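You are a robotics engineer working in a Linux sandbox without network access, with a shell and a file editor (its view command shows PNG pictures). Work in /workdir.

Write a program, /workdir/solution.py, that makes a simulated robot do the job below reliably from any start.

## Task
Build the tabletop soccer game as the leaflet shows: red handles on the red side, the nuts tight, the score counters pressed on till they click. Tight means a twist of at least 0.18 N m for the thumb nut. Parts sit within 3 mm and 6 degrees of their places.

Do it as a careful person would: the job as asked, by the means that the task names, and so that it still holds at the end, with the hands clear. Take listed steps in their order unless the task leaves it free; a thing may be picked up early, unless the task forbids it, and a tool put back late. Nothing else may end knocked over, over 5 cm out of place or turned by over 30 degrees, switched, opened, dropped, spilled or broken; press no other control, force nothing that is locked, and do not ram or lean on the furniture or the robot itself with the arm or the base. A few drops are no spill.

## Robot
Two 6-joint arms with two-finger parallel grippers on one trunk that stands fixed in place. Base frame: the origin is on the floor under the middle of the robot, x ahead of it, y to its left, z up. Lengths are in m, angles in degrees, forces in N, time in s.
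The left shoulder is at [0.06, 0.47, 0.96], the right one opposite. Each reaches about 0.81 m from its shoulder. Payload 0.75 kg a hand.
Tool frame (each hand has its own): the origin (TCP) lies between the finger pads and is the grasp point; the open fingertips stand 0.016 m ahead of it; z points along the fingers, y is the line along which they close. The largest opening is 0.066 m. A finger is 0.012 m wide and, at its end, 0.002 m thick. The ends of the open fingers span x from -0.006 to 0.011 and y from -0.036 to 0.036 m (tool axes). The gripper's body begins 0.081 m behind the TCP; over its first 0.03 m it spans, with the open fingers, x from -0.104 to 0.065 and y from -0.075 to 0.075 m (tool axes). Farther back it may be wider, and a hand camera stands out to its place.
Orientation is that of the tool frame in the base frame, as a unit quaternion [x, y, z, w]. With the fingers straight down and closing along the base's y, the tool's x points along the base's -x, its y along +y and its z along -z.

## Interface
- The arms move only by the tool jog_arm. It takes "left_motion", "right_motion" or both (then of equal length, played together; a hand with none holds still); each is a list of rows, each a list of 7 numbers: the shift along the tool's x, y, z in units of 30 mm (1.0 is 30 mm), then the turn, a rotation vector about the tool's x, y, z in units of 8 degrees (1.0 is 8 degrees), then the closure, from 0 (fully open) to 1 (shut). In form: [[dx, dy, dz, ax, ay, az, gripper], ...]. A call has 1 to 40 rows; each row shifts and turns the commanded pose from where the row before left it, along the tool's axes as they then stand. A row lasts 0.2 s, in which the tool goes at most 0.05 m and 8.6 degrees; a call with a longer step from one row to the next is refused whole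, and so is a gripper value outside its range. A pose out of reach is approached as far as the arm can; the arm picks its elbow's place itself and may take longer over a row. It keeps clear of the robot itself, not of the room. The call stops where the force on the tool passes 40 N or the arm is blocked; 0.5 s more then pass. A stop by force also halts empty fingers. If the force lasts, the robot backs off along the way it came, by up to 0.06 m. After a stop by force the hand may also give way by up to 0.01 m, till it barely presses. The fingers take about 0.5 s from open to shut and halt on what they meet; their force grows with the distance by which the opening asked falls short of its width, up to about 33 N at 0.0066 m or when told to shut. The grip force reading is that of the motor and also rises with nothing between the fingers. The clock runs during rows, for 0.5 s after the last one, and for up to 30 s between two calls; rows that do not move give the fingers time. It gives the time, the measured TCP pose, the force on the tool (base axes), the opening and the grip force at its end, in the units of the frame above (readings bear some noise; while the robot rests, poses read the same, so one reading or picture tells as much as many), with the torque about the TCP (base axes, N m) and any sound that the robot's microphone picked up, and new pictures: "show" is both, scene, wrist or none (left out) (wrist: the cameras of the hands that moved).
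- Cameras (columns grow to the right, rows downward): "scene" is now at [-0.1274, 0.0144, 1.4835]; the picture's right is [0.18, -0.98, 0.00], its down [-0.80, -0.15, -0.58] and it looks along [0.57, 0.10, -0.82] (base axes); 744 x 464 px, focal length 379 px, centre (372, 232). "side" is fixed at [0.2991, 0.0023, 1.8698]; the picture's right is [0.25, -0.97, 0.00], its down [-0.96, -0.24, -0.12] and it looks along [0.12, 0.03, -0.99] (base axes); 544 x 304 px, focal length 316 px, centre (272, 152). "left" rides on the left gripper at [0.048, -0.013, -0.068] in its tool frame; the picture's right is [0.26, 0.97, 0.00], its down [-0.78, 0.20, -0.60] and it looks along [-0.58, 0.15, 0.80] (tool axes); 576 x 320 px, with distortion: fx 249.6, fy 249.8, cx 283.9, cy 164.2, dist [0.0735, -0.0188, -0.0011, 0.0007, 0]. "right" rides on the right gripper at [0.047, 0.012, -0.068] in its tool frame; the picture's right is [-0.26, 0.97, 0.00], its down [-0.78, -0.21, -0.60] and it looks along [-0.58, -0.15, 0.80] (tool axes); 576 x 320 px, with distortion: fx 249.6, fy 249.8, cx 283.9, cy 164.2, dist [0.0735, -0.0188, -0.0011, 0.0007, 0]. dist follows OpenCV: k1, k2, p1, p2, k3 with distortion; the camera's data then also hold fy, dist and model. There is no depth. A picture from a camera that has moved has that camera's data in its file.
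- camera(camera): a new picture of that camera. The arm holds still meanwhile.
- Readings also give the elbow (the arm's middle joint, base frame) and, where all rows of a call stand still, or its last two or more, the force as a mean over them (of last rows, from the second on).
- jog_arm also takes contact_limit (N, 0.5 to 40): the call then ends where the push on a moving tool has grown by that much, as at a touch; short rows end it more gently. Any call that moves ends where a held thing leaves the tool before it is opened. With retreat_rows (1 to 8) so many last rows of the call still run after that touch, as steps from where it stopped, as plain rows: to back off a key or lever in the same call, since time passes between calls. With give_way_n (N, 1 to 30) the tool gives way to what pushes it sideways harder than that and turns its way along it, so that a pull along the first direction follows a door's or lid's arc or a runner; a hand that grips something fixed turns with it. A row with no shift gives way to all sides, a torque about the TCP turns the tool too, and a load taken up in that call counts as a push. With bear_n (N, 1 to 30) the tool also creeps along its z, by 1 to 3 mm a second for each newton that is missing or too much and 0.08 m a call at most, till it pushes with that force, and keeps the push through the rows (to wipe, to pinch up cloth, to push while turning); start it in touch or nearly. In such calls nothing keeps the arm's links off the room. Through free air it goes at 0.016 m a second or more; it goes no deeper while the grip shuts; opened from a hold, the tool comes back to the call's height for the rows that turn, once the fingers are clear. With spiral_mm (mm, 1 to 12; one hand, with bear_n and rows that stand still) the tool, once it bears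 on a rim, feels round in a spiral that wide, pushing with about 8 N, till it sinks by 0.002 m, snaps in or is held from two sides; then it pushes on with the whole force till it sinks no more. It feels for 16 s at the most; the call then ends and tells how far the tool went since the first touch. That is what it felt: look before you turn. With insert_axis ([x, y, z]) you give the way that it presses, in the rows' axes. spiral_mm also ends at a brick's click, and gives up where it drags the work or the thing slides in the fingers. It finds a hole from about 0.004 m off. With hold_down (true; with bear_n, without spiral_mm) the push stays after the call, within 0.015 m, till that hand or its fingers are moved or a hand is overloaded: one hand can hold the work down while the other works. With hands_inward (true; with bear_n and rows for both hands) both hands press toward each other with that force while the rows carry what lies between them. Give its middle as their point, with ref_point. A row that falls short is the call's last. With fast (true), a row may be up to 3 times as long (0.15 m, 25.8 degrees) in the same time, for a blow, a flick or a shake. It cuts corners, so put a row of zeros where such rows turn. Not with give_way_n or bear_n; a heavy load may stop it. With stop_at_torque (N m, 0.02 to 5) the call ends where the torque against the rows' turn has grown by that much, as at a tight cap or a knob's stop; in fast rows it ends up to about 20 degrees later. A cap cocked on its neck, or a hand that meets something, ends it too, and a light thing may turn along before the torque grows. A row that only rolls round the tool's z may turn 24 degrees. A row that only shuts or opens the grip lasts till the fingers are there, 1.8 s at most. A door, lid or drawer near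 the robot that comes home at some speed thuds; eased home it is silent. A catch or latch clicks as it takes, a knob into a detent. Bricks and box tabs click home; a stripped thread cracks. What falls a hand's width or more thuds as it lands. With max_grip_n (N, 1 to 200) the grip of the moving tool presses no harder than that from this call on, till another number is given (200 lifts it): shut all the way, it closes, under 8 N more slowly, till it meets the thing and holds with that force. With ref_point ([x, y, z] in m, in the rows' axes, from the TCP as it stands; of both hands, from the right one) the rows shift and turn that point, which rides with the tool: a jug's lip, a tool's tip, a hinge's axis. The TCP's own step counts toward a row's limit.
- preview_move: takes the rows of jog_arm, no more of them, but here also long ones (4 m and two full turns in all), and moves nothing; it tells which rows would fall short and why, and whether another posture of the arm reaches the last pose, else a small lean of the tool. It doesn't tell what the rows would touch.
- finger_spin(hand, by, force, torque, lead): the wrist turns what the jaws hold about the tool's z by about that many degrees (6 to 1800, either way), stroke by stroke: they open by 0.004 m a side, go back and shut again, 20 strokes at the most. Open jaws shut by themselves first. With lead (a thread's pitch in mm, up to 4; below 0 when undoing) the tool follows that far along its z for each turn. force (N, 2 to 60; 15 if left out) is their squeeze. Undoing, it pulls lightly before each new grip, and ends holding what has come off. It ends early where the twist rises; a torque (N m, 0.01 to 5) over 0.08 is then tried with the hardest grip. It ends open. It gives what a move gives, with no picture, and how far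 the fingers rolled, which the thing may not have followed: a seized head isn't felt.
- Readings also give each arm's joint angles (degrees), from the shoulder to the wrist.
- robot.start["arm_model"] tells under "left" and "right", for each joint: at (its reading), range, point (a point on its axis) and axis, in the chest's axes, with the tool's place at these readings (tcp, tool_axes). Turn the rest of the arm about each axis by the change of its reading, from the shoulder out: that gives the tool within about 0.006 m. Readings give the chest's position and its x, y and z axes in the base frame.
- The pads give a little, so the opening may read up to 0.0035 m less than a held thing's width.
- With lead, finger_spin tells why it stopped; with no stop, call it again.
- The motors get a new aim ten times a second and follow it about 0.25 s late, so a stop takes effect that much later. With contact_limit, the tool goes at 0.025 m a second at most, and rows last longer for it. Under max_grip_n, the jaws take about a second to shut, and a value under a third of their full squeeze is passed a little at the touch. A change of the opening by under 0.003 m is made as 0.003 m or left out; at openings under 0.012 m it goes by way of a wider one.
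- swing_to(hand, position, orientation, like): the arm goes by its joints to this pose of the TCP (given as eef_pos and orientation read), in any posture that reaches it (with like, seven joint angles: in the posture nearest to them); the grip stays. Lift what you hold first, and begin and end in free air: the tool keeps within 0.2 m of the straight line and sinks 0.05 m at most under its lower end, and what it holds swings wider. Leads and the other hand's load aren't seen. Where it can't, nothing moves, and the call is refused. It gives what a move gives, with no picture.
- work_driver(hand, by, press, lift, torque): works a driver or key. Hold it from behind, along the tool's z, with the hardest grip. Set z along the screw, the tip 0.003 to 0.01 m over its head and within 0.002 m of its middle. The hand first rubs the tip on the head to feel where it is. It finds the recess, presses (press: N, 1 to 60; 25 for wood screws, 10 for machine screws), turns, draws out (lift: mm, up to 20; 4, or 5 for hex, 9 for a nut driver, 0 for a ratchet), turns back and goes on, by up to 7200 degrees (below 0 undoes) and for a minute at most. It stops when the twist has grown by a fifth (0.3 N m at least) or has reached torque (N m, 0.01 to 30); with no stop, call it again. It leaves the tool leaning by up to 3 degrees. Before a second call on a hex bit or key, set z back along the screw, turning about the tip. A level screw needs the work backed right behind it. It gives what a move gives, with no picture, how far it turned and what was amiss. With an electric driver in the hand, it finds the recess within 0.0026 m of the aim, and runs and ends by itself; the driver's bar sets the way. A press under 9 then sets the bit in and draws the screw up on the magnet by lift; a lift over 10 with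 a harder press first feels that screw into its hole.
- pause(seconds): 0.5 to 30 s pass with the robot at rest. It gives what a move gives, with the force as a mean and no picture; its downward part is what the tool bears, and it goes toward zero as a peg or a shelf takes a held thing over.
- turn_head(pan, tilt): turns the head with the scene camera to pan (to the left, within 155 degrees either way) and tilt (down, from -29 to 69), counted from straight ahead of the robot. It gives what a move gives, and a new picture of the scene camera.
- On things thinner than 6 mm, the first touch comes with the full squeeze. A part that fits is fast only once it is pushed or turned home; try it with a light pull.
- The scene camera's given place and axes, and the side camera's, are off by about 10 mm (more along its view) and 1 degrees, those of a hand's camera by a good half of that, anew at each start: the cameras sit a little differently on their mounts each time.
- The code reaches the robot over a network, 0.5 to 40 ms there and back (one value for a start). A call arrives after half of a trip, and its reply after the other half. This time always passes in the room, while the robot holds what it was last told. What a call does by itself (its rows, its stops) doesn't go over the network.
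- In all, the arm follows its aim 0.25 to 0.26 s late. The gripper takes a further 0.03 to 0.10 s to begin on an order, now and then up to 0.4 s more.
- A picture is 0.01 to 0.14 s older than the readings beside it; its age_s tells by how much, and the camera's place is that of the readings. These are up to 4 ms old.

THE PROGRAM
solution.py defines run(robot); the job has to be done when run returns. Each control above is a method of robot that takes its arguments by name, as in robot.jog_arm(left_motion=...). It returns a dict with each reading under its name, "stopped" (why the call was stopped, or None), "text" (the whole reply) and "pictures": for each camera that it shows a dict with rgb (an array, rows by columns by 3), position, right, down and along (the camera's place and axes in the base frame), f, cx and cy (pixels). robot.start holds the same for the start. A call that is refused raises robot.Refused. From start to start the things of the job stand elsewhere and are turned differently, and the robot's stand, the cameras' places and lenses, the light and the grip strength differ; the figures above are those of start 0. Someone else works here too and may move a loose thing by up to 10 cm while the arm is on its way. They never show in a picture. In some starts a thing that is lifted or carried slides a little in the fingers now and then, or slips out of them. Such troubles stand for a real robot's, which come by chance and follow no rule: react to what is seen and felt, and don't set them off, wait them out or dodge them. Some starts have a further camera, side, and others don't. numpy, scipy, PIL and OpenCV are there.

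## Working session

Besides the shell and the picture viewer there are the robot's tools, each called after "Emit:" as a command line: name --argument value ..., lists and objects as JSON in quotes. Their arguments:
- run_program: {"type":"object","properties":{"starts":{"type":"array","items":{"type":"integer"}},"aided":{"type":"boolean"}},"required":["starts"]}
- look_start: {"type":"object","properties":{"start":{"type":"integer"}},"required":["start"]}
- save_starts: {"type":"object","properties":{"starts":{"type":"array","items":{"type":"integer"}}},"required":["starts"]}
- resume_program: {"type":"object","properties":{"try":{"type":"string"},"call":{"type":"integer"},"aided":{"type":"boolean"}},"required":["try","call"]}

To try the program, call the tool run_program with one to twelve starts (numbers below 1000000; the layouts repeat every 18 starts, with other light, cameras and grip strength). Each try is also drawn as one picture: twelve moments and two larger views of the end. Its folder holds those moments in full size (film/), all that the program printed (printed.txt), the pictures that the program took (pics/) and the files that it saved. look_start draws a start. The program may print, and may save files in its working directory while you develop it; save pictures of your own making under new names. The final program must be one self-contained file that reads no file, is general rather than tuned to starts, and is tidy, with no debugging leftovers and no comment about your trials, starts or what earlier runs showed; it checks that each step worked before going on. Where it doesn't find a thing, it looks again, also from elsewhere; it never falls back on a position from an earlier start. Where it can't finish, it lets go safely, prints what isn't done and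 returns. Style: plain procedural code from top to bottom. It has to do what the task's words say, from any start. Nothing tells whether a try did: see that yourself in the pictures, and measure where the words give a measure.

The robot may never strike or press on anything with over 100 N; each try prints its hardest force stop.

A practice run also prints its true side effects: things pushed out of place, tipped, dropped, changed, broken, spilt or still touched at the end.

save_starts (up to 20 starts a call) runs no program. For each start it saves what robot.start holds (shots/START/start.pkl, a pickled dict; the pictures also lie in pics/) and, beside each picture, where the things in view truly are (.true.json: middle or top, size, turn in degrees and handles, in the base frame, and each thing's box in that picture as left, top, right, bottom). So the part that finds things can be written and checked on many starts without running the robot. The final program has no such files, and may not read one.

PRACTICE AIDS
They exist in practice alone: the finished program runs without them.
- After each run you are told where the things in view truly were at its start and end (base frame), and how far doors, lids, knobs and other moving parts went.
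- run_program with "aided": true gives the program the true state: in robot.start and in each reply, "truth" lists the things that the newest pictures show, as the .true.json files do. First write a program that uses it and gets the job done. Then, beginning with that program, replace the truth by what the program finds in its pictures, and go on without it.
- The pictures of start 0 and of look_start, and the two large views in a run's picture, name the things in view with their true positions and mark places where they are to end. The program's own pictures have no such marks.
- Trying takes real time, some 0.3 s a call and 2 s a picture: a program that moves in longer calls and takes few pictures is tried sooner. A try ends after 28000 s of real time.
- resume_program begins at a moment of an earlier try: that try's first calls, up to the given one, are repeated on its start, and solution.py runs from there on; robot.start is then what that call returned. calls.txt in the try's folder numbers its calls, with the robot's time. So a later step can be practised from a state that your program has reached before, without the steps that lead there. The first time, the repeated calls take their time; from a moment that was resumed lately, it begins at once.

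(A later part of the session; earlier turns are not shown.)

```bash
cd /workdir && cat src/j_fitting.py
```

```text
# ---------------------------------------------------------------- fitting parts

ENTRY = dict(goal=58 * MM, rod=16 * MM, rail=21 * MM, nut=9 * MM, counter=7 * MM)  # height over the seat at the first touch
RAIL_HOLE = np.array([125, 0, 0]) * MM
TIGHT = 0.3  # N m at the wrist, which leaves room for its friction over the 0.18 that are asked for


def past_part(hand, view):
    """The view with a blank where the held part is."""
    arm, mask = ARMS[hand], np.zeros(view["hidden"].shape, np.uint8)
    for corners in arm["holds"]["model"]["corners"]:
        shade(view, mask, apply(inverse(arm["mount"]) @ arm["grip"], corners), 1)
    return dict(view, hidden=view["hidden"] | (cv2.dilate(mask, np.ones((7, 7))) > 0), layers={0: view["layers"][0]})


def sight_box(view, mm):
    """Measures the box, which may be `mm` off, in a picture from close above it."""
    box = THINGS["box"]
    T, score = measure(view, box, box["T"], np.diag([mm, mm, 0.5 * mm, 0.15 * mm, 0.15 * mm, 0.3 * mm]), blockers(others(box)))
    print("  box", round(score, 2), nudge_between(box["T"], T).round(1))  # DEV
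    keep(view, "box", [(box, T)])  # DEV
    if score < least_score(box) - 0.15:
        box["checked"] = False
        raise RuntimeError("the box isn't where it was")
    place(box, T)
    return T


def sight(hand, seat, mm):
    """Measures the held part and the box in one picture. Gives the pose of the seat."""
    thing, view = ARMS[hand]["holds"], wrist_view(hand)
    if not look_in_hand(hand, view):
        raise RuntimeError("it has slipped in the fingers")
    view = past_part(hand, view)
    T = sight_box(view, mm)
    if thing["kind"] == "counter":
        goal = THINGS[thing["name"].replace("counter", "goal")]
        G, score = measure(view, goal, goal["T"], np.diag([1, 1, 0.5, 0.2, 0.2, 0.5]) * mm / 2, blockers(fixtures(goal)))
        print("  goal", round(score, 2), nudge_between(goal["T"], G).round(1))  # DEV
        goal.update(T=G, seat=inverse(T) @ G)
        T = G @ inverse(seats_of(goal)[0])
    return T @ seat


def line_up(hand, seat):
    """Holds the part over its seat and measures both. Gives the pose of the seat."""
    entry = ENTRY[ARMS[hand]["holds"]["kind"]]
    travel(hand, tool_for(hand, raised(THINGS["box"]["T"] @ seat, entry + 0.045)))
    glide(hand, tool_for(hand, raised(sight(hand, seat, 3), entry + 0.02)))
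    return sight(hand, seat, 1.5)


def enter(hand, seat, depth, play, lead=np.zeros(3)):
    """Lowers the part's point `lead` by `depth` mm into its seat, where it has so many mm of play in x and y.
    Where it stands up on the rim, it is tried again beside the spots that failed. Gives the pose of the seat."""
    T, entry = line_up(hand, seat), ENTRY[ARMS[hand]["holds"]["kind"]]
    spots = np.mgrid[-4:4.1:0.25, -4:4.1:0.25, :1].reshape(3, -1).T
    hope, stray = np.exp(-length(spots) / 0.6), np.zeros(3)
    for _ in range(20):
        spot = spots[cv2.GaussianBlur(hope.reshape(33, 33), (0, 0), 2.5).argmax()]
        rim = tool_for(hand, raised(T @ pose((spot - stray) * MM), entry))
        settle(hand, raised(rim, 3 * MM), 0.8)
        feel(hand, rim[2, 3] - (depth + 2.5) * MM, first=4)
        wanted = inverse(T) @ held_pose(hand)
        T = sight(hand, seat, 1)
        landed = (apply(inverse(T) @ held_pose(hand), lead) - lead) / MM
        print("  try", spot[:2], "landed", landed.round(1), "under rim %.1f" % (entry / MM - landed[2]), nudge_between(T, held_pose(hand))[3:].round(1))  # DEV
        if entry / MM - landed[2] > depth - 1.5 * (length(landed[:2] / play) < 0.7):
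            return T
        hope *= 1 - 0.85 * np.exp(-0.5 * np.square((spots - landed)[:, :2] / play).sum(1))
        stray[:2] += 0.3 * ((apply(wanted, lead) - lead) / MM - spot)[:2]
        relax(hand)
        glide(hand, raised(tool_pose(hand), 3 * MM))
    raise RuntimeError("it doesn't go in")


def push_home(hand, T, give=3.5):
    """Lowers a part that has entered its seat as far as it goes, and lets go of it."""
    left = feel(hand, tool_for(hand, T)[2, 3] - 5 * MM, give, step=give - 0.5)
    print("  home", round(left - 5, 1), nudge_between(T, held_pose(hand)).round(1))  # DEV
    let_go(hand, T)


def fit_goal(hand, seat):
    push_home(hand, enter(hand, seat, 4.5, (0.45, 0.9)))


def fit_rod(hand, seat):
    push_home(hand, enter(hand, seat, 7, (2, 9)), 2)


def fit_rail(hand, seat):
    """The hole between the fingers goes over its stud first. Then the far end is lowered."""
    def tipped(lift):
        return pose(RAIL_HOLE) @ turn("y", lift / 250 / DEG) @ pose(-RAIL_HOLE)

    T = enter(hand, seat @ tipped(12), 4.5, (0.8, 0.8), RAIL_HOLE) @ inverse(tipped(12))
    drift = (apply(held_pose(hand), RAIL_HOLE) - apply(T, RAIL_HOLE)) * [0.5, 0.5, 0]
    glide(hand, tool_for(hand, pose(drift) @ raised(T, ENTRY["rail"] - 7 * MM) @ tipped(-1)), free=False)
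    push_home(hand, sight(hand, seat, 1))


def hover_for(thing, tools, width):
    """Brings the hand that does it best over the easiest of these poses. Gives the hand and that pose."""
    maps = obstacles(thing)
    costs = {hand: awkwardness(hand, tools, width, maps) for hand in HANDS}
    hand = min(HANDS, key=lambda hand: costs[hand].min())
    if not np.isfinite(costs[hand].min()):
        raise RuntimeError("no hand reaches it")
    park(other_hand(hand))
    travel(hand, raised(tools[costs[hand].argmin()], 0.025))
    return hand, tools[costs[hand].argmin()]


def drop_rail_end(rail, seat):
    """One end of the rail lies on top of its stud. The fingers close on it there, which centres it, and let it drop."""
    box = THINGS["box"]
    high = max(apply(rail["T"], [RAIL_HOLE, -RAIL_HOLE]), key=lambda hole: hole[2])
    end = np.sign(apply(inverse(box["T"]), high)[0]) * RAIL_HOLE / MM + (0, 0, 27)
    grasps = np.array([G for G, *_ in fan(end, Y, -Z, range(-30, 31, 10), 20, 3)])
    hand, tool = hover_for(rail, box["T"] @ seat @ grasps, 0.02)
    set_opening(hand, 0.044)
    tool = inverse(box["T"]) @ tool
    tool = sight_box(wrist_view(hand), 2) @ tool
    settle(hand, tool)
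    set_opening(hand, 0)
    set_opening(hand, 0.034)
    glide(hand, raised(tool_pose(hand), 0.025), 6 * MM)


def stroke_for(hand, T, grasp):
    """The tool's poses along the longest clockwise turn that the arm can give a nut that stands at T."""
    tools = pose(T[:3, 3]) @ turn("z", np.arange(360, -360, -3.9)) @ grasp
    bounds = np.flatnonzero(np.diff(np.r_[0, strain(hand, tools) < 0.85, 0])).reshape(-1, 2)
    first, last = max(bounds, key=lambda pair: pair[1] - pair[0], default=(0, 0))
    spare = max(last - first - 80, 0) // 2
    return tools[first + spare:last - spare][:80]


def swing(hand, tools, **options):
    follow({hand: joints_for(hand, tools)}, rest=False, free=False, **options)


def give_stroke(hand, tools):
    """Turns the gripped nut, bearing lightly on it. True if the twist has risen."""
    try:
        swing(hand, raised(tools[::-2][::-1], -1.2 * MM), stop_at_torque=0.13)
    except RuntimeError:
        if "torque" not in str(STATE["reply"]["stopped"]):
            raise
        regain_aim(hand)
        return True
    print("    stroke", len(tools), opening(hand), STATE["reply"][hand + "_ft_force"], round(twist(hand), 2), nudge_between(tools[-1], tool_pose(hand)).round(1))  # DEV
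    return False


def fit_nut(hand, seat):
    """Sets the nut on its stud and gives it a first turn."""
    box, nut = THINGS["box"], ARMS[hand]["holds"]
    tools = stroke_for(hand, box["T"] @ seat, inverse(ARMS[hand]["grip"]))
    if len(tools):
        seat = seat @ turn("z", yaw_of(tools[0] @ ARMS[hand]["grip"]) - yaw_of(box["T"] @ seat))
    enter(hand, seat, 1.8, (0.6, 0.6))
    relax(hand)
    T = held_pose(hand)
    ARMS[hand]["holds"], nut["T"], nut["started"] = None, T, True
    tools = pose(T[:3, 3]) @ turn("z", -3.9 * np.arange(len(tools))) @ pose(-T[:3, 3]) @ tool_pose(hand)
    tools = tools[np.logical_and.accumulate(np.isfinite(strain(hand, tools)))]
    if len(tools):
        give_stroke(hand, tools)
    relax(hand)
    set_opening(hand, 0.038)
    glide(hand, raised(tool_pose(hand), 0.025), 6 * MM)


def twist(hand):
    return STATE["reply"][hand + "_wrist_torque"] @ read_pose(hand)[:3, 2]


def tighten(hand, tools):
    """Twists the gripped nut, a little at a time. True if it is tight, False if it still runs freely."""
    twists = []
    for tool in [T for pair in zip(tools, tools[1:20]) for T in (nudged(pair[0], nudge_between(*pair) / 2), pair[1])]:
        swing(hand, np.array([tool] * 3))
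        twists.append(twist(hand))
        if np.mean(twists[-2:]) > TIGHT or (len(twists) > 8 and max(twists[-3:]) < 0.1):
            break
    print("  tighten", np.round(twists, 2), opening(hand), STATE["reply"][hand + "_ft_force"])  # DEV
    return np.mean(twists[-2:]) > TIGHT


def screw_down(nut):
    """Runs the nut down its stud stroke by stroke, and tightens it once the twist rises."""
    options = [(hand, lean, len(stroke_for(hand, nut["T"], nut_grasp(lean)))) for hand in HANDS for lean in (0, 15, 20, 25, 30)]
    hand, lean, steps = max(options, key=lambda option: option[2] - 0.3 * option[1] - length(middle_of(nut) - shoulder(option[0])))
    if steps < 8:
        raise RuntimeError("its stud is out of reach")
    park(other_hand(hand))
    travel(hand, raised(stroke_for(hand, nut["T"], nut_grasp(lean))[0], 0.025))
    set_opening(hand, 0.038)
    snug, turned, heights = False, 0, []
    while not nut["fast"] and len(heights) < 45:
        view = wrist_view(hand)
        T, score = measure(view, nut, nut["T"], np.diag([2, 2, 1, 1, 1, 0.01]), (), (1, 2))
        keep(view, "spin", [(nut, T)])  # DEV
        print("  nut", hand, lean, round(score, 2), show(T))  # DEV
        if score < least_score(nut) - 0.25:
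            raise RuntimeError("it isn't where it was")
        nut["T"], tools = T, stroke_for(hand, T, nut_grasp(lean))
        heights.append(T[2, 3])
        if turned > 1200 and not snug and heights[1] - heights[-1] < turned / 900 * MM - 0.5 * MM:
            nut["started"] = False
            raise RuntimeError("it doesn't take the thread")
        settle(hand, tools[0], 1.2)
        set_opening(hand, 0)
        if snug:
            snug, nut["fast"] = False, tighten(hand, tools)
        else:
            snug = give_stroke(hand, tools)
            turned += 0 if snug else 3.9 * len(tools)
        relax(hand)
        set_opening(hand, 0.038)
        reached = length(joints_for(hand, tools) - read_joints(hand)).argmin()
        if not nut["fast"]:
            swing(hand, tools[:reached + 1:4][::-1])
    glide(hand, raised(tool_pose(hand), 0.025), 6 * MM)


def press(hand, counter, step):
    """Pushes down on the counter, harder and harder, until it is heard to click."""
    start = tool_pose(hand)
    ARMS[hand]["planned"] = read_joints(hand)
    try:
        for down in np.arange(step, 40, step):
            if "snap" not in STATE["heard"] and STATE["reply"][hand + "_ft_force"][2] < 36:
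                follow({hand: [joints_for(hand, raised(start, -down * MM))]}, rest=False, free=False)
                print("    press", down, STATE["reply"][hand + "_ft_force"], ((tool_pose(hand) - start)[:3, 3] / MM).round(1))  # DEV
    except RuntimeError:
        regain_aim(hand)
    counter["fast"] = "snap" in STATE["heard"]


def fit_counter(hand, seat):
    STATE["heard"] = ""
    T = enter(hand, seat, 2, (0.6, 0.6))
    press(hand, ARMS[hand]["holds"], 2)
    let_go(hand, T)


def press_on(counter):
    """Presses a counter that stands on its pegs home from above, with the fingertips astride its beads."""
    hand, tool = hover_for(counter, counter["T"] @ np.array([G for G, *_ in fan((0, 0, 26.5), X, -Z, range(-20, 21, 5), 0, 0)]), 0)
    set_opening(hand, 0.006)
    settle(hand, raised(tool, 4 * MM))
    STATE["heard"] = ""
    press(hand, counter, 4)
    relax(hand)
    glide(hand, raised(tool_pose(hand), 0.025), 6 * MM)


FITTERS = dict(goal=fit_goal, rod=fit_rod, rail=fit_rail, nut=fit_nut, counter=fit_counter)
```

```bash
cd /workdir && cat src/k_job.py src/i_handling.py src/h_planning.py
```

```text
# ---------------------------------------------------------------- the job

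STEPS = [("red goal", "blue goal"), ("red keeper rod", "blue keeper rod"), ("red striker rod", "blue striker rod"),
         ("rail 1", "rail 2"), ("nut 1", "nut 2", "nut 3", "nut 4"), ("red counter", "blue counter")]
SEATED = dict(goal=(2.4, 2.4), rod=(2.4, 6), rail=(3.5, 6), nut=(3, 3), counter=(3, 3))  # mm across and above, as seen


def persist(title, step, *arguments, times=14):
    """Repeats a step until it says that it is done, freeing the hands after each mishap. False if it never does."""
    STATE["letdowns"], mishap = [], False
    for _ in range(times):
        try:
            for hand in HANDS if mishap else ():
                free_hand(hand)
            mishap = False
            if step(*arguments):
                return True
        except RuntimeError as trouble:
            print("%s: %s" % (title, trouble))
            STATE["letdowns"] += [arm.pop("bound for") for arm in ARMS.values() if "bound for" in arm]
            mishap = True
    return False


def get_bearings():
    """Finds the table and the box, calibrates the hands on it, and sees roughly where everything else is."""
    for hand in HANDS:
        park(hand)
    call("turn_head", pan=5, tilt=50)
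    view = scene_view()
    find_table(view)
    survey(view, [THINGS["box"]])
    if THINGS["box"]["T"] is None or not calibrate():
        return False
    view = scene_view()
    correct_head_camera(view)
    find_table(view)
    survey(view, list(THINGS.values())[1:])
    return True


def take_stock():
    """Takes a close look at every part, so that the box is not dragged into one."""
    parts = [THINGS[name] for names in STEPS for name in names]
    for part in parts:
        if part["T"] is not None and not part["checked"]:
            look_for(part)
    for part in parts:
        if not part["checked"]:
            locate(part)
    return True


def move(part):
    """Picks the part up and fits it, or sets it down where it can be taken the right way."""
    hop = plan_hop(part)
    print("plan", part["name"], hop["hand"], round(hop["cost"], 1), tiltof(hop["before"] @ hop["grasp"]), tiltof(hop["after"] @ hop["grasp"]), show(hop["after"]), hop["last"])  # DEV
    if not np.isfinite(hop["cost"]):
        raise RuntimeError("no grasp reaches it")
    pick(part, hop)
    if hop["last"]:
        FITTERS[part["kind"]](hop["hand"], inverse(THINGS["box"]["T"]) @ hop["after"])
    else:
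        set_down(hop["hand"], hop["after"])
    part["started"] = hop["last"]


def advance(part):
    """Looks at the part and takes it one stage further. True once it is seen in its place, and is fast if it has to be."""
    box, kind = THINGS["box"], part["kind"]
    if not locate(part):
        raise RuntimeError("it isn't to be seen")
    if not box["checked"] and not locate(box):
        raise RuntimeError("the box isn't to be seen")
    seat, across, above = seating(part)
    print("seating %s: across %.1f above %.1f" % (part["name"], across, above))  # DEV
    if across < SEATED[kind][0] and -6 < above < SEATED[kind][1] and (part["fast"] or kind not in ("nut", "counter")):
        part.update(fitted=True, seat=seat, T=box["T"] @ seat)
        return True
    part["fast"] = False
    place(box, levelled(box["T"]))
    try:
        if kind == "nut" and across < 6 and above < 12 and (above < 4.5 or part.get("started")):
            screw_down(part)
        elif kind == "rail" and across < 9 and 15 < above < 26 and abs(part["T"][2, 0]) > 0.04 and part.pop("started", False):
            drop_rail_end(part, seat)
        elif kind == "counter" and across < 3 and above < 5 and part.pop("started", False):
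            press_on(part)
        else:
            move(part)
    finally:
        box["checked"] = False
    return False


def assemble():
    """Fits the parts in the leaflet's order; within a step, the one that is easiest to take comes first."""
    for names in STEPS:
        while parts := [THINGS[name] for name in names if not THINGS[name]["fitted"]]:
            part = parts[0] if len(parts) == 1 else min(parts, key=lambda part: np.inf if part["T"] is None else plan_hop(part)["cost"])
            if not persist(part["name"], advance, part):
                return
            checkpoint(part["name"].replace(" ", "_"))  # DEV


def clear_hands():
    for hand in HANDS:
        free_hand(hand)
        park(hand)
    return True


def run(robot):
    robot = Spy(robot)  # DEV
    wake(robot)
    list_things()
    if persist("bearings", get_bearings, times=4):
        checkpoint("cal")  # DEV
        persist("parts", take_stock, times=3)
        checkpoint("stock")  # DEV
        persist("box", bring_box, times=6)
        checkpoint("box")  # DEV
        assemble()
    persist("hands", clear_hands, times=4)
    undone = [name for names in STEPS for name in names if not THINGS[name]["fitted"]]
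    print("Not fitted: " + ", ".join(undone) if undone else "The game is built.")


# ---------------------------------------------------------------- picking up and setting down

PADS = np.array([2.5, 0, 12]) * MM


def headroom(tool, width, least):
    """The tool's pose raised till the fingers are clear of everything."""
    clearance = gap(obstacles()[1], tool[None], fingers_at(width))[0]
    return raised(tool, max(least, 0.008 - clearance))


def finger_room(thing, tool, width):
    """The opening at which the fingers pass the part and its neighbours best."""
    heights = obstacles(thing)[1]
    openings = np.minimum(width + np.array([0.02, 0.016, 0.012, 0.008]), OPEN)
    return max(openings, key=lambda opened: min(round(gap(heights, tool[None], fingers_at(opened))[0], 3), 0))


def pick(thing, hop):
    """Looks once more from close above the part, takes hold of it and lifts it."""
    hand, grasp, width = hop["hand"], hop["grasp"], hop["width"]
    park(other_hand(hand))
    set_opening(hand, OPEN)
    travel(hand, headroom(hop["before"] @ grasp, OPEN, 0.025))
    view = wrist_view(hand)
    T, score = measure(view, thing, hop["before"], doubt(thing, hop["before"], 2), blockers(others(thing)))
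    print("  hover", round(score, 2), nudge_between(hop["before"], T).round(1))  # DEV
    keep(view, "hover " + thing["name"], [(thing, T)])  # DEV
    if score < least_score(thing) - 0.1:
        raise RuntimeError("it isn't where it was")
    thing["T"], tool = T, T @ grasp
    opened = finger_room(thing, tool, width)
    set_opening(hand, opened)
    settle(hand, headroom(tool, opened, 0.012), 1)
    glide(hand, tool, 4 * MM, free=False)
    print("  down", nudge_between(tool, tool_pose(hand)).round(1), STATE["reply"][hand + "_ft_force"])  # DEV
    if (tool_pose(hand) - tool)[2, 3] > 4.5 * MM:
        raise RuntimeError("the fingers don't get down beside it")
    ARMS[hand]["grip"] = inverse(tool_pose(hand)) @ T
    ARMS[hand]["grip"][1, 3] = inverse(grasp)[1, 3]
    set_opening(hand, 0)
    print("  shut", opening(hand), STATE["reply"][hand + "_ft_force"])  # DEV
    if abs(opening(hand) - width + 0.001) > 0.003:
        raise RuntimeError("the fingers haven't closed on it")
    ARMS[hand].update({"holds": thing, "may carry": True})
    thing["T"] = None
    glide(hand, raised(tool_pose(hand), 0.025), 6 * MM)


def look_in_hand(hand, view):
    """Measures how the part sits between the fingers."""
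    arm, thing = ARMS[hand], ARMS[hand]["holds"]
    expected = view["tool"] @ arm["grip"]
    spread = np.kron(np.eye(2), view["tool"][:3, :3])
    spread[:3, 3:] = np.cross(view["tool"][:3, :3].T, expected[:3, 3] - apply(view["tool"], PADS)).T * DEG / MM
    T, score = measure(view, thing, expected, spread * [2, 0.5, 2, 1, 3, 0.8], ())
    print("  in hand", round(score, 2), nudge_between(arm["grip"], inverse(view["tool"]) @ T).round(1), end="")  # DEV
    keep(view, "hand " + thing["name"], [(thing, T)])  # DEV
    if score < least_score(thing) - 0.2 or opening(hand) < 0.003:
        return False
    arm["grip"] = inverse(view["tool"]) @ T
    return True


def tool_for(hand, T):
    """The tool's pose that puts the held part at T."""
    return T @ inverse(ARMS[hand]["grip"])


def let_go(hand, T):
    """Opens the fingers a little, so that the part stays at T, and draws them up."""
    arm, thing = ARMS[hand], ARMS[hand]["holds"]
    relax(hand)
    opened = finger_room(thing, tool_pose(hand), opening(hand))
    arm["holds"], thing["T"] = None, T
    set_opening(hand, opened)
    glide(hand, headroom(tool_pose(hand), opened, 0.02), 6 * MM)


def set_down(hand, T):
    """Sets the part down at a resting place."""
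    travel(hand, tool_for(hand, raised(T, 0.015)))
    look_in_hand(hand, wrist_view(hand))
    settle(hand, tool_for(hand, raised(T, 5 * MM)), 1)
    left = feel(hand, tool_for(hand, T)[2, 3] - 4 * MM, give=2, step=1.5)
    print("  set down", round(left, 1))  # DEV
    let_go(hand, T)


def put_aside(hand):
    """Sets the held part down wherever that is easiest."""
    thing, maps = ARMS[hand]["holds"], obstacles()
    poses = (np.array([end[1] for end in rest_places(thing, maps)])[:, None] @ symmetries_of(thing)).reshape(-1, 4, 4)
    cost = awkwardness(hand, tool_for(hand, poses), opening(hand), maps) + 3 * length(poses[:, :3, 3] - tool_pose(hand)[:3, 3])
    if np.isfinite(cost.min()):
        return set_down(hand, poses[cost.argmin()])
    feel(hand, TABLE, give=3, step=3)
    let_go(hand, held_pose(hand))


def free_hand(hand):
    """After a mishap: sets down what the hand still holds, or notes where it may have fallen, and draws the hand clear."""
    arm, thing = ARMS[hand], ARMS[hand]["holds"]
    regain_aim(hand)
    if thing is not None:
        thing["checked"] = False
        set_opening(hand, 0)
        if opening(hand) > 0.003 and arm.pop("may carry", False):
            return put_aside(hand)
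        T = held_pose(hand)
        arm["holds"], thing["T"] = None, raised(T, -gap(heights_of(others()), T[None], thing["corners"])[0])
    relax(hand)
    set_opening(hand, opening(hand) + 0.01)
    glide(hand, headroom(tool_pose(hand), OPEN, 0), 6 * MM)


# ---------------------------------------------------------------- ways to hold the parts, and where they belong

X, Y, Z = np.eye(3)
HOP_COST = 2.5
KEY_POINTS = dict(goal=[(6, 35, 58), (6, -35, 58), (35, 0, 60)], rod=[(0, 81, 0), (0, -81, 0), (0, 0, -3)], rail=[(125, 0, 6), (-125, 0, 6)],
                  nut=[(0, 0, 4), (0, 0, 15)], counter=[(0, 17, 5), (0, -17, 5), (0, 0, 20)])


def fan(centre, closing, approach, leans, width, depth, extra=0.0, fitting=np.inf, rolls=(0, 180)):
    """Grasps that close through `centre`, leaning about that line, with the tips `depth` mm past it.
    Each is the tool's pose, the width, a cost, and a further cost for fitting the part with it."""
    frame = pose(np.array(centre) * MM, np.c_[np.cross(closing, approach), closing, approach])
    tools = frame @ turn("y", np.array(leans))[:, None] @ turn("z", np.array(rolls)) @ shift(-2.5 * MM, 0, (depth - 16) * MM)
    return [(G, width * MM, extra, fitting) for G in tools.reshape(-1, 4, 4)]


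def nut_grasp(lean):
    """The nut lies on the wrist's axis, and the fingertips' low corner stays over the rail."""
    return shift(z=(9.5 + 7.5 * np.sin(np.abs(lean) * DEG)) * MM) @ pointing(0, lean) @ shift(z=-11 * MM)


def grasps_of(thing):
    kind, some, every = thing["kind"], range(-50, 51, 10), range(0, 360, 10)
    if kind == "goal":
        grasps = fan((19, 0, 60), X, -Z, some, 38, 9, fitting=0)
        for s in (1, -1):
            grasps += fan((19, s * 33, 45), X, -s * Y, some, 38, 7, 0.5) + fan((19, s * 33, 12), X, Z, some, 38, 5, 1)
            grasps += fan((6, s * 35.5, 25), Y, X, some, 9, 6, 1)
    elif kind == "rod":
        middle = 0 if "striker" in thing["name"] else -29
        grasps = [g for R in turn("y", np.arange(-105, 106, 15))[:, :3, :3] for lean in range(-30, 31, 10)
                  for g in fan((0, middle - lean / 5, 0), R @ X, R @ -Z, [lean], 8, 4, fitting=0)]
    elif kind == "rail":
        grasps = [g for x in (0, 25, 50, 75) for g in fan((x, 0, 6), Y, -Z, some, 20, 3, (x / 100) ** 2)]
        grasps += fan((0, 3, 6), Z, -Y, some, 12, 3) + fan((125, 0, 6), Y, -Z, (15, 20, 25, 30), 20, 3.5, fitting=0, rolls=[180])
    elif kind == "nut":
        grasps = fan((0, 0, 9.5), Y, -Z, every, 27, 5) + fan((0, 0, 9.5), Y, -Z, every, 27, 1.5, 0.7)
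        grasps += [(nut_grasp(lean), 27 * MM, 0, (lean / 15) ** 2) for lean in range(-25, 26, 5)]
    else:
        grasps = fan((0, 0, 12), Y, -Z, every, 60, 3.5, 0.7) + fan((0, 0, 7), X, -Z, some, 16, 4, fitting=0)
    return [np.array(column) for column in zip(*grasps)]


def symmetries_of(thing):
    """The poses that leave the part looking the same."""
    turns = turn("z", np.arange(0, 360, dict(nut=15, rail=180, counter=180).get(thing["kind"], 360)))
    return np.vstack([turns, turns @ shift(z=12 * MM) @ turn("x", 180)]) if thing["kind"] == "rail" else turns


def seats_of(thing):
    """Where the leaflet puts such a part, in the box's frame."""
    kind, red = thing["kind"], thing["name"].startswith("red")
    if kind == "rail":
        return [shift(0, y, 68 * MM) for y in STUDS[:2, 1]]
    if kind == "nut":
        return [shift(x, y, 80 * MM) for x, y, _ in STUDS]
    if kind == "rod":
        return [turn("z", 0 if red else 180) @ shift((32 if "striker" in thing["name"] else -95) * MM, 0, 56 * MM)]
    goal = turn("z", 180 if red else 0) @ shift(125 * MM, 0, 10 * MM)
    return [goal if kind == "goal" else goal @ shift(19 * MM, 0, 64 * MM)]


def free_seats(thing):
    taken = [other["seat"] for other in THINGS.values() if other["fitted"] and other["kind"] == thing["kind"]]
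    return [seat for seat in seats_of(thing) if not any(np.allclose(seat, other) for other in taken)]


def seating(thing):
    """The free seat that the part is nearest to, and how far (mm) the part is from it: across, and above."""
    points, options = np.array(KEY_POINTS[thing["kind"]]) * MM, []
    for seat in free_seats(thing):
        for miss in (apply(thing["T"], points) - apply(THINGS["box"]["T"] @ seat @ symmetries_of(thing), points)) / MM:
            options.append((length(miss).max(), seat, length(miss[:, :2]).max(), miss[np.abs(miss[:, 2]).argmax(), 2]))
    return min(options, key=lambda option: option[0])[1:]


# ---------------------------------------------------------------- choosing a hand, a grasp and a place to set down

def awkwardness(hand, tools, width, maps):
    """For each tool pose the arm's strain, the hand's lean and the nearness of things; infinite where it can't be had."""
    steep, cant = -tools[:, 2, 2], np.abs(tools[:, 2, 1])
    cost = np.full(len(tools), np.inf)
    k = (steep > 0.4) & (cant < 0.75)
    cost[k] = strain(hand, tools[k]) + 2 * (1 - steep[k]) + (cant[k] / 0.45) ** 2 + letdown_cost(tools[k])
    k = np.isfinite(cost)
    cost[k] += np.interp(gap(maps[2], tools[k], BODY_POINTS), [-0.005, 0.003, 0.015], [100, 2, 0])
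    k = cost < 20
    fingers = fingers_at(min(width + 0.008, OPEN))
    cost[k] += np.interp(gap(maps[0], tools[k], fingers), [-0.012, -0.003, 0.001], [12, 4, 0])
    cost[k] += ramp(gap(maps[1], tools[k], fingers), 0, -0.003)
    return np.where(cost < 20, cost, np.inf)


def grasp_costs(hand, thing, poses, maps):
    """For each pose of the part and each grasp: the cost, and the part's equivalent pose at which it is least."""
    grasps, widths, _, _ = grasps_of(thing)
    variants = poses[:, None] @ symmetries_of(thing)
    cost = np.zeros(variants.shape[:2] + widths.shape)
    for width in np.unique(widths):
        for first in range(0, len(poses), 10):
            tools = variants[first:first + 10, :, None] @ grasps[widths == width]
            cost[first:first + 10, :, widths == width] = awkwardness(hand, tools.reshape(-1, 4, 4), width, maps).reshape(tools.shape[:3])
    return cost.min(1), cost.argmin(1), variants


def rest_places(thing, maps):
    """Level spots with room for the part: the poses to let go at, the poses it then comes to rest in, and their costs."""
    kind, box, level = thing["kind"], THINGS["box"]["T"], np.eye(4)
    turns = dict(goal=[level, turn("x", 86), turn("x", -86)], rod=[turn("y", 90), turn("y", -90)], rail=[level],
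                 nut=[level, turn("y", 90)], counter=[level, turn("y", 90)])[kind]
    spots = apply(box, np.mgrid[-20:21, -20:21, :1].reshape(3, -1).T * 0.027) * [1, 1, 0]
    spots = spots[(np.abs(spots[:, 0] - STATE["front"] - 0.19) < 0.16) & (np.abs(spots[:, 1] - box[1, 3]) < 0.4)]
    lowest = -widened(-heights_of(others(thing)), 2)
    yaws = turn("z", yaw_of(box) + np.arange(0, 30 if kind == "nut" else 360, 30))
    places = []
    for rank, rest in enumerate(resting(thing["model"], turns)):
        rest = shift(*-apply(rest, thing["middle"])[:2]) @ rest
        size = np.abs(apply(rest, thing["corners"])).max(0) * [1, 1, 0]
        footprint = np.mgrid[-1:1:(size[0] // 0.006 + 2) * 1j, -1:1:(size[1] // 0.006 + 2) * 1j, :1].reshape(3, -1).T * size
        frames = (pose(spots)[:, None] @ yaws).reshape(-1, 4, 4)
        top = -gap(maps[1], frames, footprint)
        good = top - lowest[cells_of(apply(frames, 0.4 * footprint))].min(1) < 2 * MM
        good &= apply(frames, footprint)[..., 0].min(1) > STATE["front"] + 0.01
        good &= (top < TABLE + 11 * MM) | ((np.abs(top - TABLE - 80 * MM) < MM) & (kind in ("nut", "counter")) & (rank == 0))
        frames, top = frames[good], top[good]
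        cost = 0.5 * (top - lowest[cells_of(apply(frames, footprint))].min(1) > 3 * MM) + 0.5 * (rank > 0)
        appeal = np.abs(frames[:, 1, 3]) + frames[:, 0, 3] - 2 * top + np.random.default_rng(0).exponential(0.15, len(top))
        for k in np.argsort(appeal)[:(25 if kind == "nut" else 90) // (1 + (rank > 0))]:
            T = raised(frames[k], top[k]) @ rest
            places.append((T, T, cost[k]))
            if kind == "rail":
                places.append((raised(T, 9 * MM) @ turn("x", 45), T, cost[k] + 1))
    return places


def plan_hop(thing):
    """The first hop on the easiest way to a free seat: its cost to the end, hand, grasp, and the part's pose before and after."""
    maps, seats, (grasps, widths, extra, fitting) = obstacles(thing), free_seats(thing), grasps_of(thing)
    places = [(THINGS["box"]["T"] @ seat, None, 0.0) for seat in seats]
    for with_rests in (False, True):
        if with_rests:
            places += rest_places(thing, maps)
        ends = np.array([end[0] for end in places])
        setting = {hand: grasp_costs(hand, thing, ends, maps) for hand in HANDS}
        for hand in HANDS:
            setting[hand][0][:len(seats)] += fitting
        first = {hand: grasp_costs(hand, thing, thing["T"][None], maps) for hand in HANDS}
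        after = [next((j for j, other in enumerate(places) if other[0] is end[1]), 0) for end in places]
        to_go = np.where(np.arange(len(places)) < len(seats), 0, np.inf)
        for _ in range(4):
            onward = {hand: setting[hand][0] + to_go[:, None] + extra for hand in HANDS}
            again = np.min([(setting[hand][0] + onward[hand].min(0)).min(1) for hand in HANDS], 0)[after]
            to_go[len(seats):] = (again + HOP_COST + [end[2] for end in places])[len(seats):]
        total = {hand: first[hand][0][0] + onward[hand] for hand in HANDS}
        hand = min(HANDS, key=lambda hand: total[hand].min())
        k, g = np.unravel_index(total[hand].argmin(), total[hand].shape)
        if total[hand][k, g] < HOP_COST + 0.5:
            break
    (_, spin_before, before), (_, spin_after, later) = first[hand], setting[hand]
    return dict(cost=total[hand][k, g], hand=hand, grasp=grasps[g], width=widths[g], before=before[0, spin_before[0, g]],
                after=later[k, spin_after[k, g]], last=k < len(seats))
```

```bash
cd /workdir && cat src/f_moving.py src/g_box.py
```

```text
# ---------------------------------------------------------------- keeping clear of things

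def gripper_points():
    """Points on the shut fingers (with the side that each opens to) and on the gripper's body."""
    sections = [finger_section(z, 0) for z in (16, 12, 7, 1, -6, -14, -23, -33, -45, -58, -70)]
    finger = np.vstack(sections + [(s[[0, 1]] + s[[2, 3]]) / 2 for s in sections[3:]])
    plate = [(x, y, z) for x in (-40, -20, 0, 20, 40) for y in range(-75, 76, 25) for z in (-81, -111) if z == -81 or abs(x) == 40]
    motor = [(x, y, z) for x in (-104, -82, -60) for y in (-25, 0, 25) for z in (-83, -115, -145)]
    camera = [(x, y, z) for x in (32, 48, 65) for y in (-30, -10, 10, 30) for z in (-60, -85)]
    wrist = lathe([(-140, 45), (-175, 45), (-210, 45), (-245, 45)], sides=8)
    return (np.vstack([finger, finger * [1, -1, 1]]) * MM, np.repeat([[0, 1, 0], [0, -1, 0]], len(finger), 0),
            np.vstack([plate, motor, camera, wrist]) * MM)


FINGER_POINTS, FINGER_SIDES, BODY_POINTS = gripper_points()
DECK_EDGE = np.array([0.182, 0, 0.865])
OVER_PARTS = TABLE + 0.075


def obstacles(*but):
    """Height maps with three widths of margin. The widest also holds the robot's own deck and the leaflet at the back."""
    heights = heights_of(others(*but))
    wide = widened(heights, 12)
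    wide[cells_of(np.array([STATE["front"] + 0.44, 0]))[0]:] = TABLE + 0.32
    wide[:cells_of(DECK_EDGE)[0]] = DECK_EDGE[2]
    return widened(heights, 2), widened(heights, 6), wide


def gap(heights, tools, points):
    """How high the lowest of the points stays over the map, for each tool pose."""
    gaps = [np.zeros(0)]
    for part in np.array_split(tools, len(tools) // 400 + 1):
        spots = apply(part, points)
        gaps.append((spots[..., 2] - heights[cells_of(spots)]).min(-1))
    return np.concatenate(gaps)


def fingers_at(width):
    return FINGER_POINTS + FINGER_SIDES * width / 2


def held_pose(hand):
    return tool_pose(hand) @ ARMS[hand]["grip"]


def letdown_cost(tools):
    """Makes poses dear that are close to one at which something has gone wrong."""
    cost = np.zeros(len(tools))
    for T in STATE["letdowns"]:
        cost += 2 * (length(tools[:, :3, 3] - T[:3, 3]) < 0.04) * ((tools[:, :3, :3] * T[:3, :3]).sum((1, 2)) > 2.8)
    return cost


def travel(hand, T):
    """Takes the tool to T: up as far as is needed, across by the joints, and down. Loads go low, empty hands high."""
    arm, here, wide = ARMS[hand], tool_pose(hand), obstacles()[2]
    points = np.vstack([BODY_POINTS, fingers_at(opening(hand))])
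    if arm["holds"] is None:
        wide = np.maximum(wide, OVER_PARTS)
    else:
        points = np.vstack([points, apply(arm["grip"], arm["holds"]["model"]["p"][::12])])
    routes = []
    for level in np.arange(min(here[2, 3], T[2, 3]), max(here[2, 3], T[2, 3], 1.0) + 0.01, 0.01):
        A, B = raised(here, max(level - here[2, 3], 0)), raised(T, max(level - T[2, 3], 0))
        across = sweep(hand, A, B)
        routes.append((min(gap(wide, arm_pose(hand, sweep(hand, A, B, 3)), points).min(), 0.018), -level, A, across, B))
    _, _, A, across, B = max(routes, key=lambda route: route[:2])
    arm["bound for"] = T
    follow({hand: np.vstack([joints_for(hand, line(here, A, 0.02)), across - arm["offsets"], joints_for(hand, line(B, T, 0.02))])})


def park(hand):
    """Moves the hand out of the way of the other hand and of the scene camera."""
    spot = shift(0.3, 0.5 * SIDE[hand], 1.05) @ pointing(0, 0)
    if length(tool_pose(hand)[:3, 3] - spot[:3, 3]) > 0.03:
        travel(hand, spot)


def other_hand(hand):
    return HANDS[hand == "left"]


# ---------------------------------------------------------------- looking with the hands' cameras

def hide_fingers(view, mount, width):
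    mask = np.zeros(view["hidden"].shape, np.uint8)
    for _, corners in finger_pieces(width, -50):
        shade(view, mask, apply(inverse(mount), corners * MM), 1)
    return view["hidden"] | (cv2.dilate(mask, np.ones((7, 7))) > 0)


def wrist_picture(hand):
    """A new picture of the hand's camera, with the joint readings that belong to it."""
    command({hand: [ARMS[hand]["aim"]]}, show="wrist")
    view = view_of(STATE["reply"]["pictures"][hand])
    view["joints"] = read_joints(hand)
    return view


def wrist_view(hand):
    arm, view = ARMS[hand], wrist_picture(hand)
    view["tool"] = arm_pose(hand, view["joints"] + arm["offsets"])
    view.update(T=view["tool"] @ arm["mount"], white=arm["white"], hidden=hide_fingers(view, arm["mount"], opening(hand)))
    return view


def viewpoints(hand, target, points, distances, but=()):
    """Tool poses whose camera has the target beside the fingers, with a cost that grows where the points don't show."""
    arm = ARMS[hand]
    heading, tilt, roll, distance = (g.ravel() for g in np.meshgrid(range(0, 360, 30), (0, 15, 30, 45), range(0, 360, 30), distances))
    R = pointing(heading, tilt, roll)
    ray = rays_of(arm["lens"], [arm["lens"]["K"][0, 2], 70])
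    spot = apply(arm["mount"], distance[:, None] * ray / length(ray))
    tools = pose(target - (R[:, :3, :3] @ spot[..., None])[..., 0]) @ R
    cost = 2 * strain(hand, tools) + 4 * distance + letdown_cost(tools)
    usable = np.isfinite(cost) & ((tilt > 0) | (heading == 0))
    usable[usable] = gap(np.maximum(obstacles()[2], OVER_PARTS), tools[usable], np.vstack([BODY_POINTS, fingers_at(OPEN)])) > 0.02
    tools, cost = tools[usable], cost[usable]
    if not len(tools):
        return np.eye(4)[None], np.array([np.inf])
    cameras = tools @ arm["mount"]
    sight = cameras[:, None, :3, 3] - points
    steps = points[:, None] + sight[:, :, None] * np.linspace(0.04, 0.6, 20)[:, None]
    unseen = (heights_of(others(*but))[cells_of(steps)] > steps[..., 2]).any(-1)
    unseen |= at_pixels(hide_fingers(arm["lens"], arm["mount"], OPEN), project(arm["lens"], apply(inverse(cameras), points)))
    slope = np.arccos(sight[..., 2].mean(1) / length(sight.mean(1))) / DEG
    way = np.abs(arm_joints(hand, tools) - read_joints(hand)).max(1)
    return tools, cost + 5 * unseen.mean(1) + ((slope - 22) / 25) ** 2 + way / 500


def look_at(points, distance, but=()):
    """A picture of the points, from about this far, by the hand that sees them best."""
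    options = {hand: viewpoints(hand, points.mean(0), points, distance + np.array([0, 0.04, 0.08]), but) for hand in HANDS}
    hand = min(HANDS, key=lambda hand: options[hand][1].min())
    tools, cost = options[hand]
    if not np.isfinite(cost.min()):
        return None
    park(other_hand(hand))
    travel(hand, tools[cost.argmin()])
    set_opening(hand, OPEN)
    return wrist_view(hand)


def look_for(thing):
    """Takes a close look at where the thing was last seen, and another from elsewhere if it doesn't show. True if it is found."""
    for within in (0.035, 0.14):
        near, size = apply(thing["T"], thing["anchor"]), length(thing["corners"] - thing["middle"]).max()
        view = look_at(sample_points(thing, thing["T"]), 0.16 + 0.5 * size + 0.4 * (within - 0.035), [thing])
        if view is None:
            break
        score = recognise(view, thing, near, within)
        print("look", thing["name"], round(score, 2), show(thing["T"]))  # DEV
        take_in(view, thing)
        keep(view, "look " + thing["name"], [(t, t["T"]) for t in others()])  # DEV
        if score > least_score(thing):
            return True
        STATE["letdowns"].append(view["tool"])
    forget(thing)
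    return False


def locate(thing):
    """Finds the thing with a hand's camera: where it was, where the head's camera sees it, or anywhere on the table."""
    last = middle_of(thing) if thing["T"] is not None else np.array([STATE["front"] + 0.2, -0.25, TABLE])
    if thing["T"] is not None and look_for(thing):
        return True
    for hand in HANDS:
        park(hand)
    survey(scene_view(), [thing])
    if thing["T"] is not None and look_for(thing):
        return True
    thing["misses"] += 1
    spots = np.mgrid[0.06:0.4:0.15, STATE["right"] + 0.12:STATE["left"] - 0.08:0.17, :1].reshape(3, -1).T + [STATE["front"], 0, TABLE]
    for spot in sorted(spots, key=lambda spot: length(spot - last)):
        view = look_at(spot + block(-60, 60, -70, 70, 15, 16) * MM, 0.22)
        if view is not None:
            take_in(view)
            keep(view, "sweep " + thing["name"], [(t, t["T"]) for t in others()])  # DEV
            if thing["T"] is not None and look_for(thing):
                return True
    return False


# ---------------------------------------------------------------- calibration: joint offsets and camera mounts

def adjust(sightings, finger_poses):
    """Finds the joints' offsets, the cameras' mounts and the box's pose that agree best with what the cameras saw."""
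    box, start = THINGS["box"], THINGS["box"]["T"]

    def unpack(x):
        arms = {hand: (y[:6], nudged(ARMS[hand]["given mount"], y[6:])) for hand, y in zip(HANDS, (x[:12], x[12:24]))}
        return arms, nudged(shift(*start[:2, 3], TABLE) @ turn("z", yaw_of(start)), [x[24], x[25], 0, 0, 0, x[26]])

    def misses(x):
        arms, B = unpack(x)
        return np.array([nudge_between(B, arm_pose(hand, q + arms[hand][0]) @ arms[hand][1] @ C) for hand, q, C in sightings])

    def residuals(x):
        fingers = [nudge_between(np.eye(4), unpack(x)[0][hand][1] @ C) / [0.2, 0.2, 0.5, 0.4, 0.4, 0.1] for hand, C in finger_poses.items()]
        usual = np.tile([2] * 6 + [10] * 3 + [0.7] * 3, 2)
        return np.r_[(misses(x) / [0.7, 0.7, 0.7, 0.2, 0.2, 0.15]).ravel(), np.ravel(fingers), x[:24] / usual, x[24:] / 50]

    x = least_squares(residuals, np.zeros(27), loss="soft_l1", ftol=1e-4).x
    arms, box["T"] = unpack(x)
    for hand in HANDS:
        ARMS[hand]["offsets"], ARMS[hand]["mount"] = arms[hand]
    return length(misses(x)[:, :3])


def varied_views(hand, count=7):
    """Pictures of the box from postures that differ as much as they can."""
    box = THINGS["box"]
    tools, cost = viewpoints(hand, middle_of(box) + [0, 0.03 * SIDE[hand], 0], sample_points(box, box["T"]), (0.2, 0.25), [box])
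    tools = tools[(cost < cost.min() + 2.5) & (tools[:, 2, 3] > TABLE + 0.15)]
    joints = arm_joints(hand, tools) / [15, 15, 25, 30, 25, 80]
    chosen = [length(joints - joints.mean(0)).argmin()]
    while len(chosen) < count:
        chosen.append(length(joints[:, None] - joints[chosen]).min(1).argmax())
    views = []
    for k in sorted(chosen, key=lambda k: joints[k, 5]):
        travel(hand, tools[k])
        views.append(wrist_picture(hand))
    park(hand)
    return views


def calibrate():
    """The readings are some degrees off. Pictures of the box and of the fingers show by how much. True if they agree."""
    box, sightings, finger_poses = THINGS["box"], [], {}
    fingers = solid(finger_pieces(OPEN, -20), 1)
    for hand in HANDS:
        arm, views = ARMS[hand], varied_views(hand)
        blend = dict(views[0], rgb=np.mean([view["rgb"] for view in views], 0), T=arm["given mount"], layers={})
        spread = np.diag([8, 8, 8, 0.6, 0.6, 0.6])
        T = refine([blend], fingers, search(blend, fingers, np.eye(4), spread, rounds=3)[0], spread, expected=np.eye(4))[0]
        finger_poses[hand] = inverse(blend["T"]) @ T
        arm["mount"] = inverse(finger_poses[hand])
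        for view in views:
            view.update(T=arm_pose(hand, view["joints"] + arm["offsets"]) @ arm["mount"], hidden=hide_fingers(view, arm["mount"], OPEN))
        arm["white"] = white_of(views)
        while views:
            view = views.pop()
            view.update(T=arm_pose(hand, view["joints"] + arm["offsets"]) @ arm["mount"], white=arm["white"])
            spread = np.diag([15, 15, 8, 2, 2, 3])
            T, fit = search(view, box["model"], box["T"], spread, rounds=3)
            T, met, _ = refine([view], box["model"], T, spread)
            if fit > 0.5 and met > 0.6:
                sightings.append((hand, view["joints"], inverse(view["T"]) @ T))
                misses = adjust(sightings, finger_poses)
    return all(sum(miss < 2.5 for miss, sighting in zip(misses, sightings) if sighting[0] == hand) >= 5 for hand in HANDS) if sightings else False


# ---------------------------------------------------------------- bringing the box within reach

STUDS = np.array([[x, y, 80] for x in (-125, 125) for y in (-81, 81)]) * MM
BOX_RIM = np.array([[x, y, 0] for x in np.linspace(-167, 167, 23) for y in np.linspace(-87, 87, 13) if abs(x) == 167 or abs(y) == 87]) * MM


def stud_distances(boxes):
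    """For each hand, pose of the box and stud: how far the stud is from the shoulder."""
    return np.array([length((apply(boxes, STUDS) - shoulder(hand))[..., :2]) for hand in HANDS])


def box_ways():
    """Ways (stacks of poses) to places where the box lies across the robot's front, clear of other things.
    There are none if it lies well enough already."""
    box = THINGS["box"]
    around = [thing for thing in others(box) if not thing["fitted"]]
    room = cv2.distanceTransform((heights_of(around) < TABLE + MM).astype(np.uint8), cv2.DIST_L2, 5) * CELL

    def crowding(poses, overhang):
        rim = apply(poses, BOX_RIM)
        edges = np.minimum(rim[..., 0] - STATE["front"] + overhang, STATE["front"] + 0.42 - rim[..., 0])
        return np.square(ramp(np.minimum(room[cells_of(rim)], edges + 0.02), 0.02, 0)).max(-1)

    start = np.r_[box["T"][:2, 3], yaw_of(box["T"])]
    ends = np.array([start] + [[x, y, start[2] + wrapped(across + skew - start[2])] for x in STATE["front"] + np.arange(0.08, 0.25, 0.005)
                               for y in np.arange(-0.05, 0.25, 0.01) for across in (-90, 90) for skew in (-16, -8, 0, 8, 16)])
    poses = shift(ends[:, 0], ends[:, 1], TABLE) @ turn("z", ends[:, 2])
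    cost = 40 * np.maximum(stud_distances(poses).min(0).max(-1) - 0.54, 0) + 2 * np.abs(ends[:, 1]) + 2 * np.abs(np.cos(ends[:, 2] * DEG))
    cost[1:] += 8 * crowding(poses[1:], 0) + 2 * length(ends[1:, :2] - start[:2]) + np.abs(ends[1:, 2] - start[2]) / 200
    if cost[0] < cost.min() + 0.5:
        return []
    u = np.linspace(0, 1, 31)[:, None]
    bends = np.mgrid[-0.06:0.061:0.015, -0.06:0.061:0.015, :1].reshape(3, -1).T
    ways = []
    for k in np.argsort(cost[1:])[:24] + 1:
        shares = np.stack([np.c_[u ** p, u ** q, u ** r] for p, q, r in ((1, 1, 1), (2, 1, 1), (3, 3, 1), (1, 3, 1), (1, 1, 2))])
        tracks = (start + shares * (ends[k] - start))[:, None] + np.sin(np.pi * u) * bends[:, None]
        tracks = tracks.reshape(-1, len(u), 3)
        poses = shift(tracks[..., 0], tracks[..., 1], TABLE) @ turn("z", tracks[..., 2])
        left, right = stud_distances(poses).max(2)
        stretch = np.maximum(left, right[:, ::-1]).min(1)
        effort = 20 * crowding(poses, 0.04).mean(1) + 3 * length(np.diff(tracks[..., :2], axis=1)).sum(1) + 2 * ramp(stretch, 0.64, 0.74)
        ways.append((cost[k] + effort.min(), poses[effort.argmin()]))
    return ways


def stud_holds(way):
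    """Each hand's tool poses, holding a stud of its own, as far along the way as the arms can go, and how awkward that is."""
    studs, wide, tools, costs = apply(way, STUDS), obstacles(THINGS["box"])[2], {}, {}
    for hand in HANDS:
        outward = studs - shoulder(hand)
        heading = np.arctan2(outward[..., 1], outward[..., 0]) / DEG
        tools[hand] = pose(studs) @ pointing(heading, np.arange(0, 46, 5.0)[:, None, None]) @ shift(-2.5 * MM, 0, -11 * MM)
        cost = strain(hand, tools[hand]) + np.linspace(0, 0.5, 10)[:, None, None]
        cost += 5 * ramp(gap(wide, tools[hand].reshape(-1, 4, 4), BODY_POINTS), 0.015, 0).reshape(cost.shape)
        costs[hand] = np.maximum.accumulate(cost, 1)
    apart = np.minimum.accumulate(studs[:, :, None, 1] - studs[:, None, :, 1]) > 0.08
    total = costs["left"].min(0)[:, :, None] + costs["right"].min(0)[:, None, :] + np.linspace(15, 0, len(way))[:, None, None]
    total = np.where(apart, total + 50 * (0.3 - length(STUDS[:, None] - STUDS)), np.inf)
    last, *chosen = np.unravel_index(total.argmin(), total.shape)
    return total.min(), {hand: tools[hand][costs[hand][:, last, k].argmin(), :last + 1, k] for hand, k in zip(HANDS, chosen)}


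def drag_box(way, holds):
    """Takes the box by two studs and slides it along the way. The shoulders' swing is soft, so its command is made to lead."""
    box = THINGS["box"]
    for hand in HANDS:
        set_opening(hand, 0.03)
        travel(hand, raised(holds[hand][0], 0.03))
    for hand in HANDS:
        T, score = measure(wrist_view(hand), box, box["T"], np.diag([3, 3, 1.5, 0.4, 0.4, 1]), blockers(others(box)))
        moved = (apply(T, STUDS) - apply(box["T"], STUDS))[length(apply(box["T"], STUDS) - holds[hand][0, :3, 3]).argmin()]
        print("  stud", hand, round(score, 2), moved / MM)  # DEV
        if score < least_score(box) - 0.15 or length(moved) > 0.008:
            raise RuntimeError("the box isn't where it was")
        settle(hand, pose(moved) @ holds[hand][0], 1.5)
    for hand in HANDS:
        set_opening(hand, 0)
    lead = {hand: np.zeros(6) for hand in HANDS}
    for k in [*range(1, len(holds["left"])), -1, -1]:
        if min(opening(hand) for hand in HANDS) < 0.002:
            break
        wanted = {hand: joints_for(hand, holds[hand][k]) for hand in HANDS}
        follow({hand: [wanted[hand] + lead[hand]] for hand in HANDS}, rest=False, free=False)
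        for hand in HANDS:
            lead[hand][0] = np.clip(0.8 * (lead[hand] + wanted[hand] - read_joints(hand))[0], -6, 6)
        place(box, way[:len(holds["left"])][k])
        box["checked"] = False
    for hand in HANDS:
        relax(hand)
    for hand in HANDS:
        set_opening(hand, 0.03)
    for hand in HANDS:
        park(hand)


def bring_box():
    """One drag of the box toward a place where the hands can turn a nut on every stud. True if it is there already."""
    if not locate(THINGS["box"]):
        raise RuntimeError("the box isn't to be seen")
    place(THINGS["box"], levelled(THINGS["box"]["T"]))
    options = [(cost, way, *stud_holds(way)) for cost, way in box_ways()]
    if not options:
        return True
    _, way, _, holds = min(options, key=lambda option: option[0] + 0.3 * option[2])
    print("drag to", show(way[-1]), len(holds["left"]), "reach %.3f" % stud_distances(way[-1]).min(0).max())  # DEV
    for hand in HANDS:
        park(hand)
    drag_box(way, holds)
    return False
```

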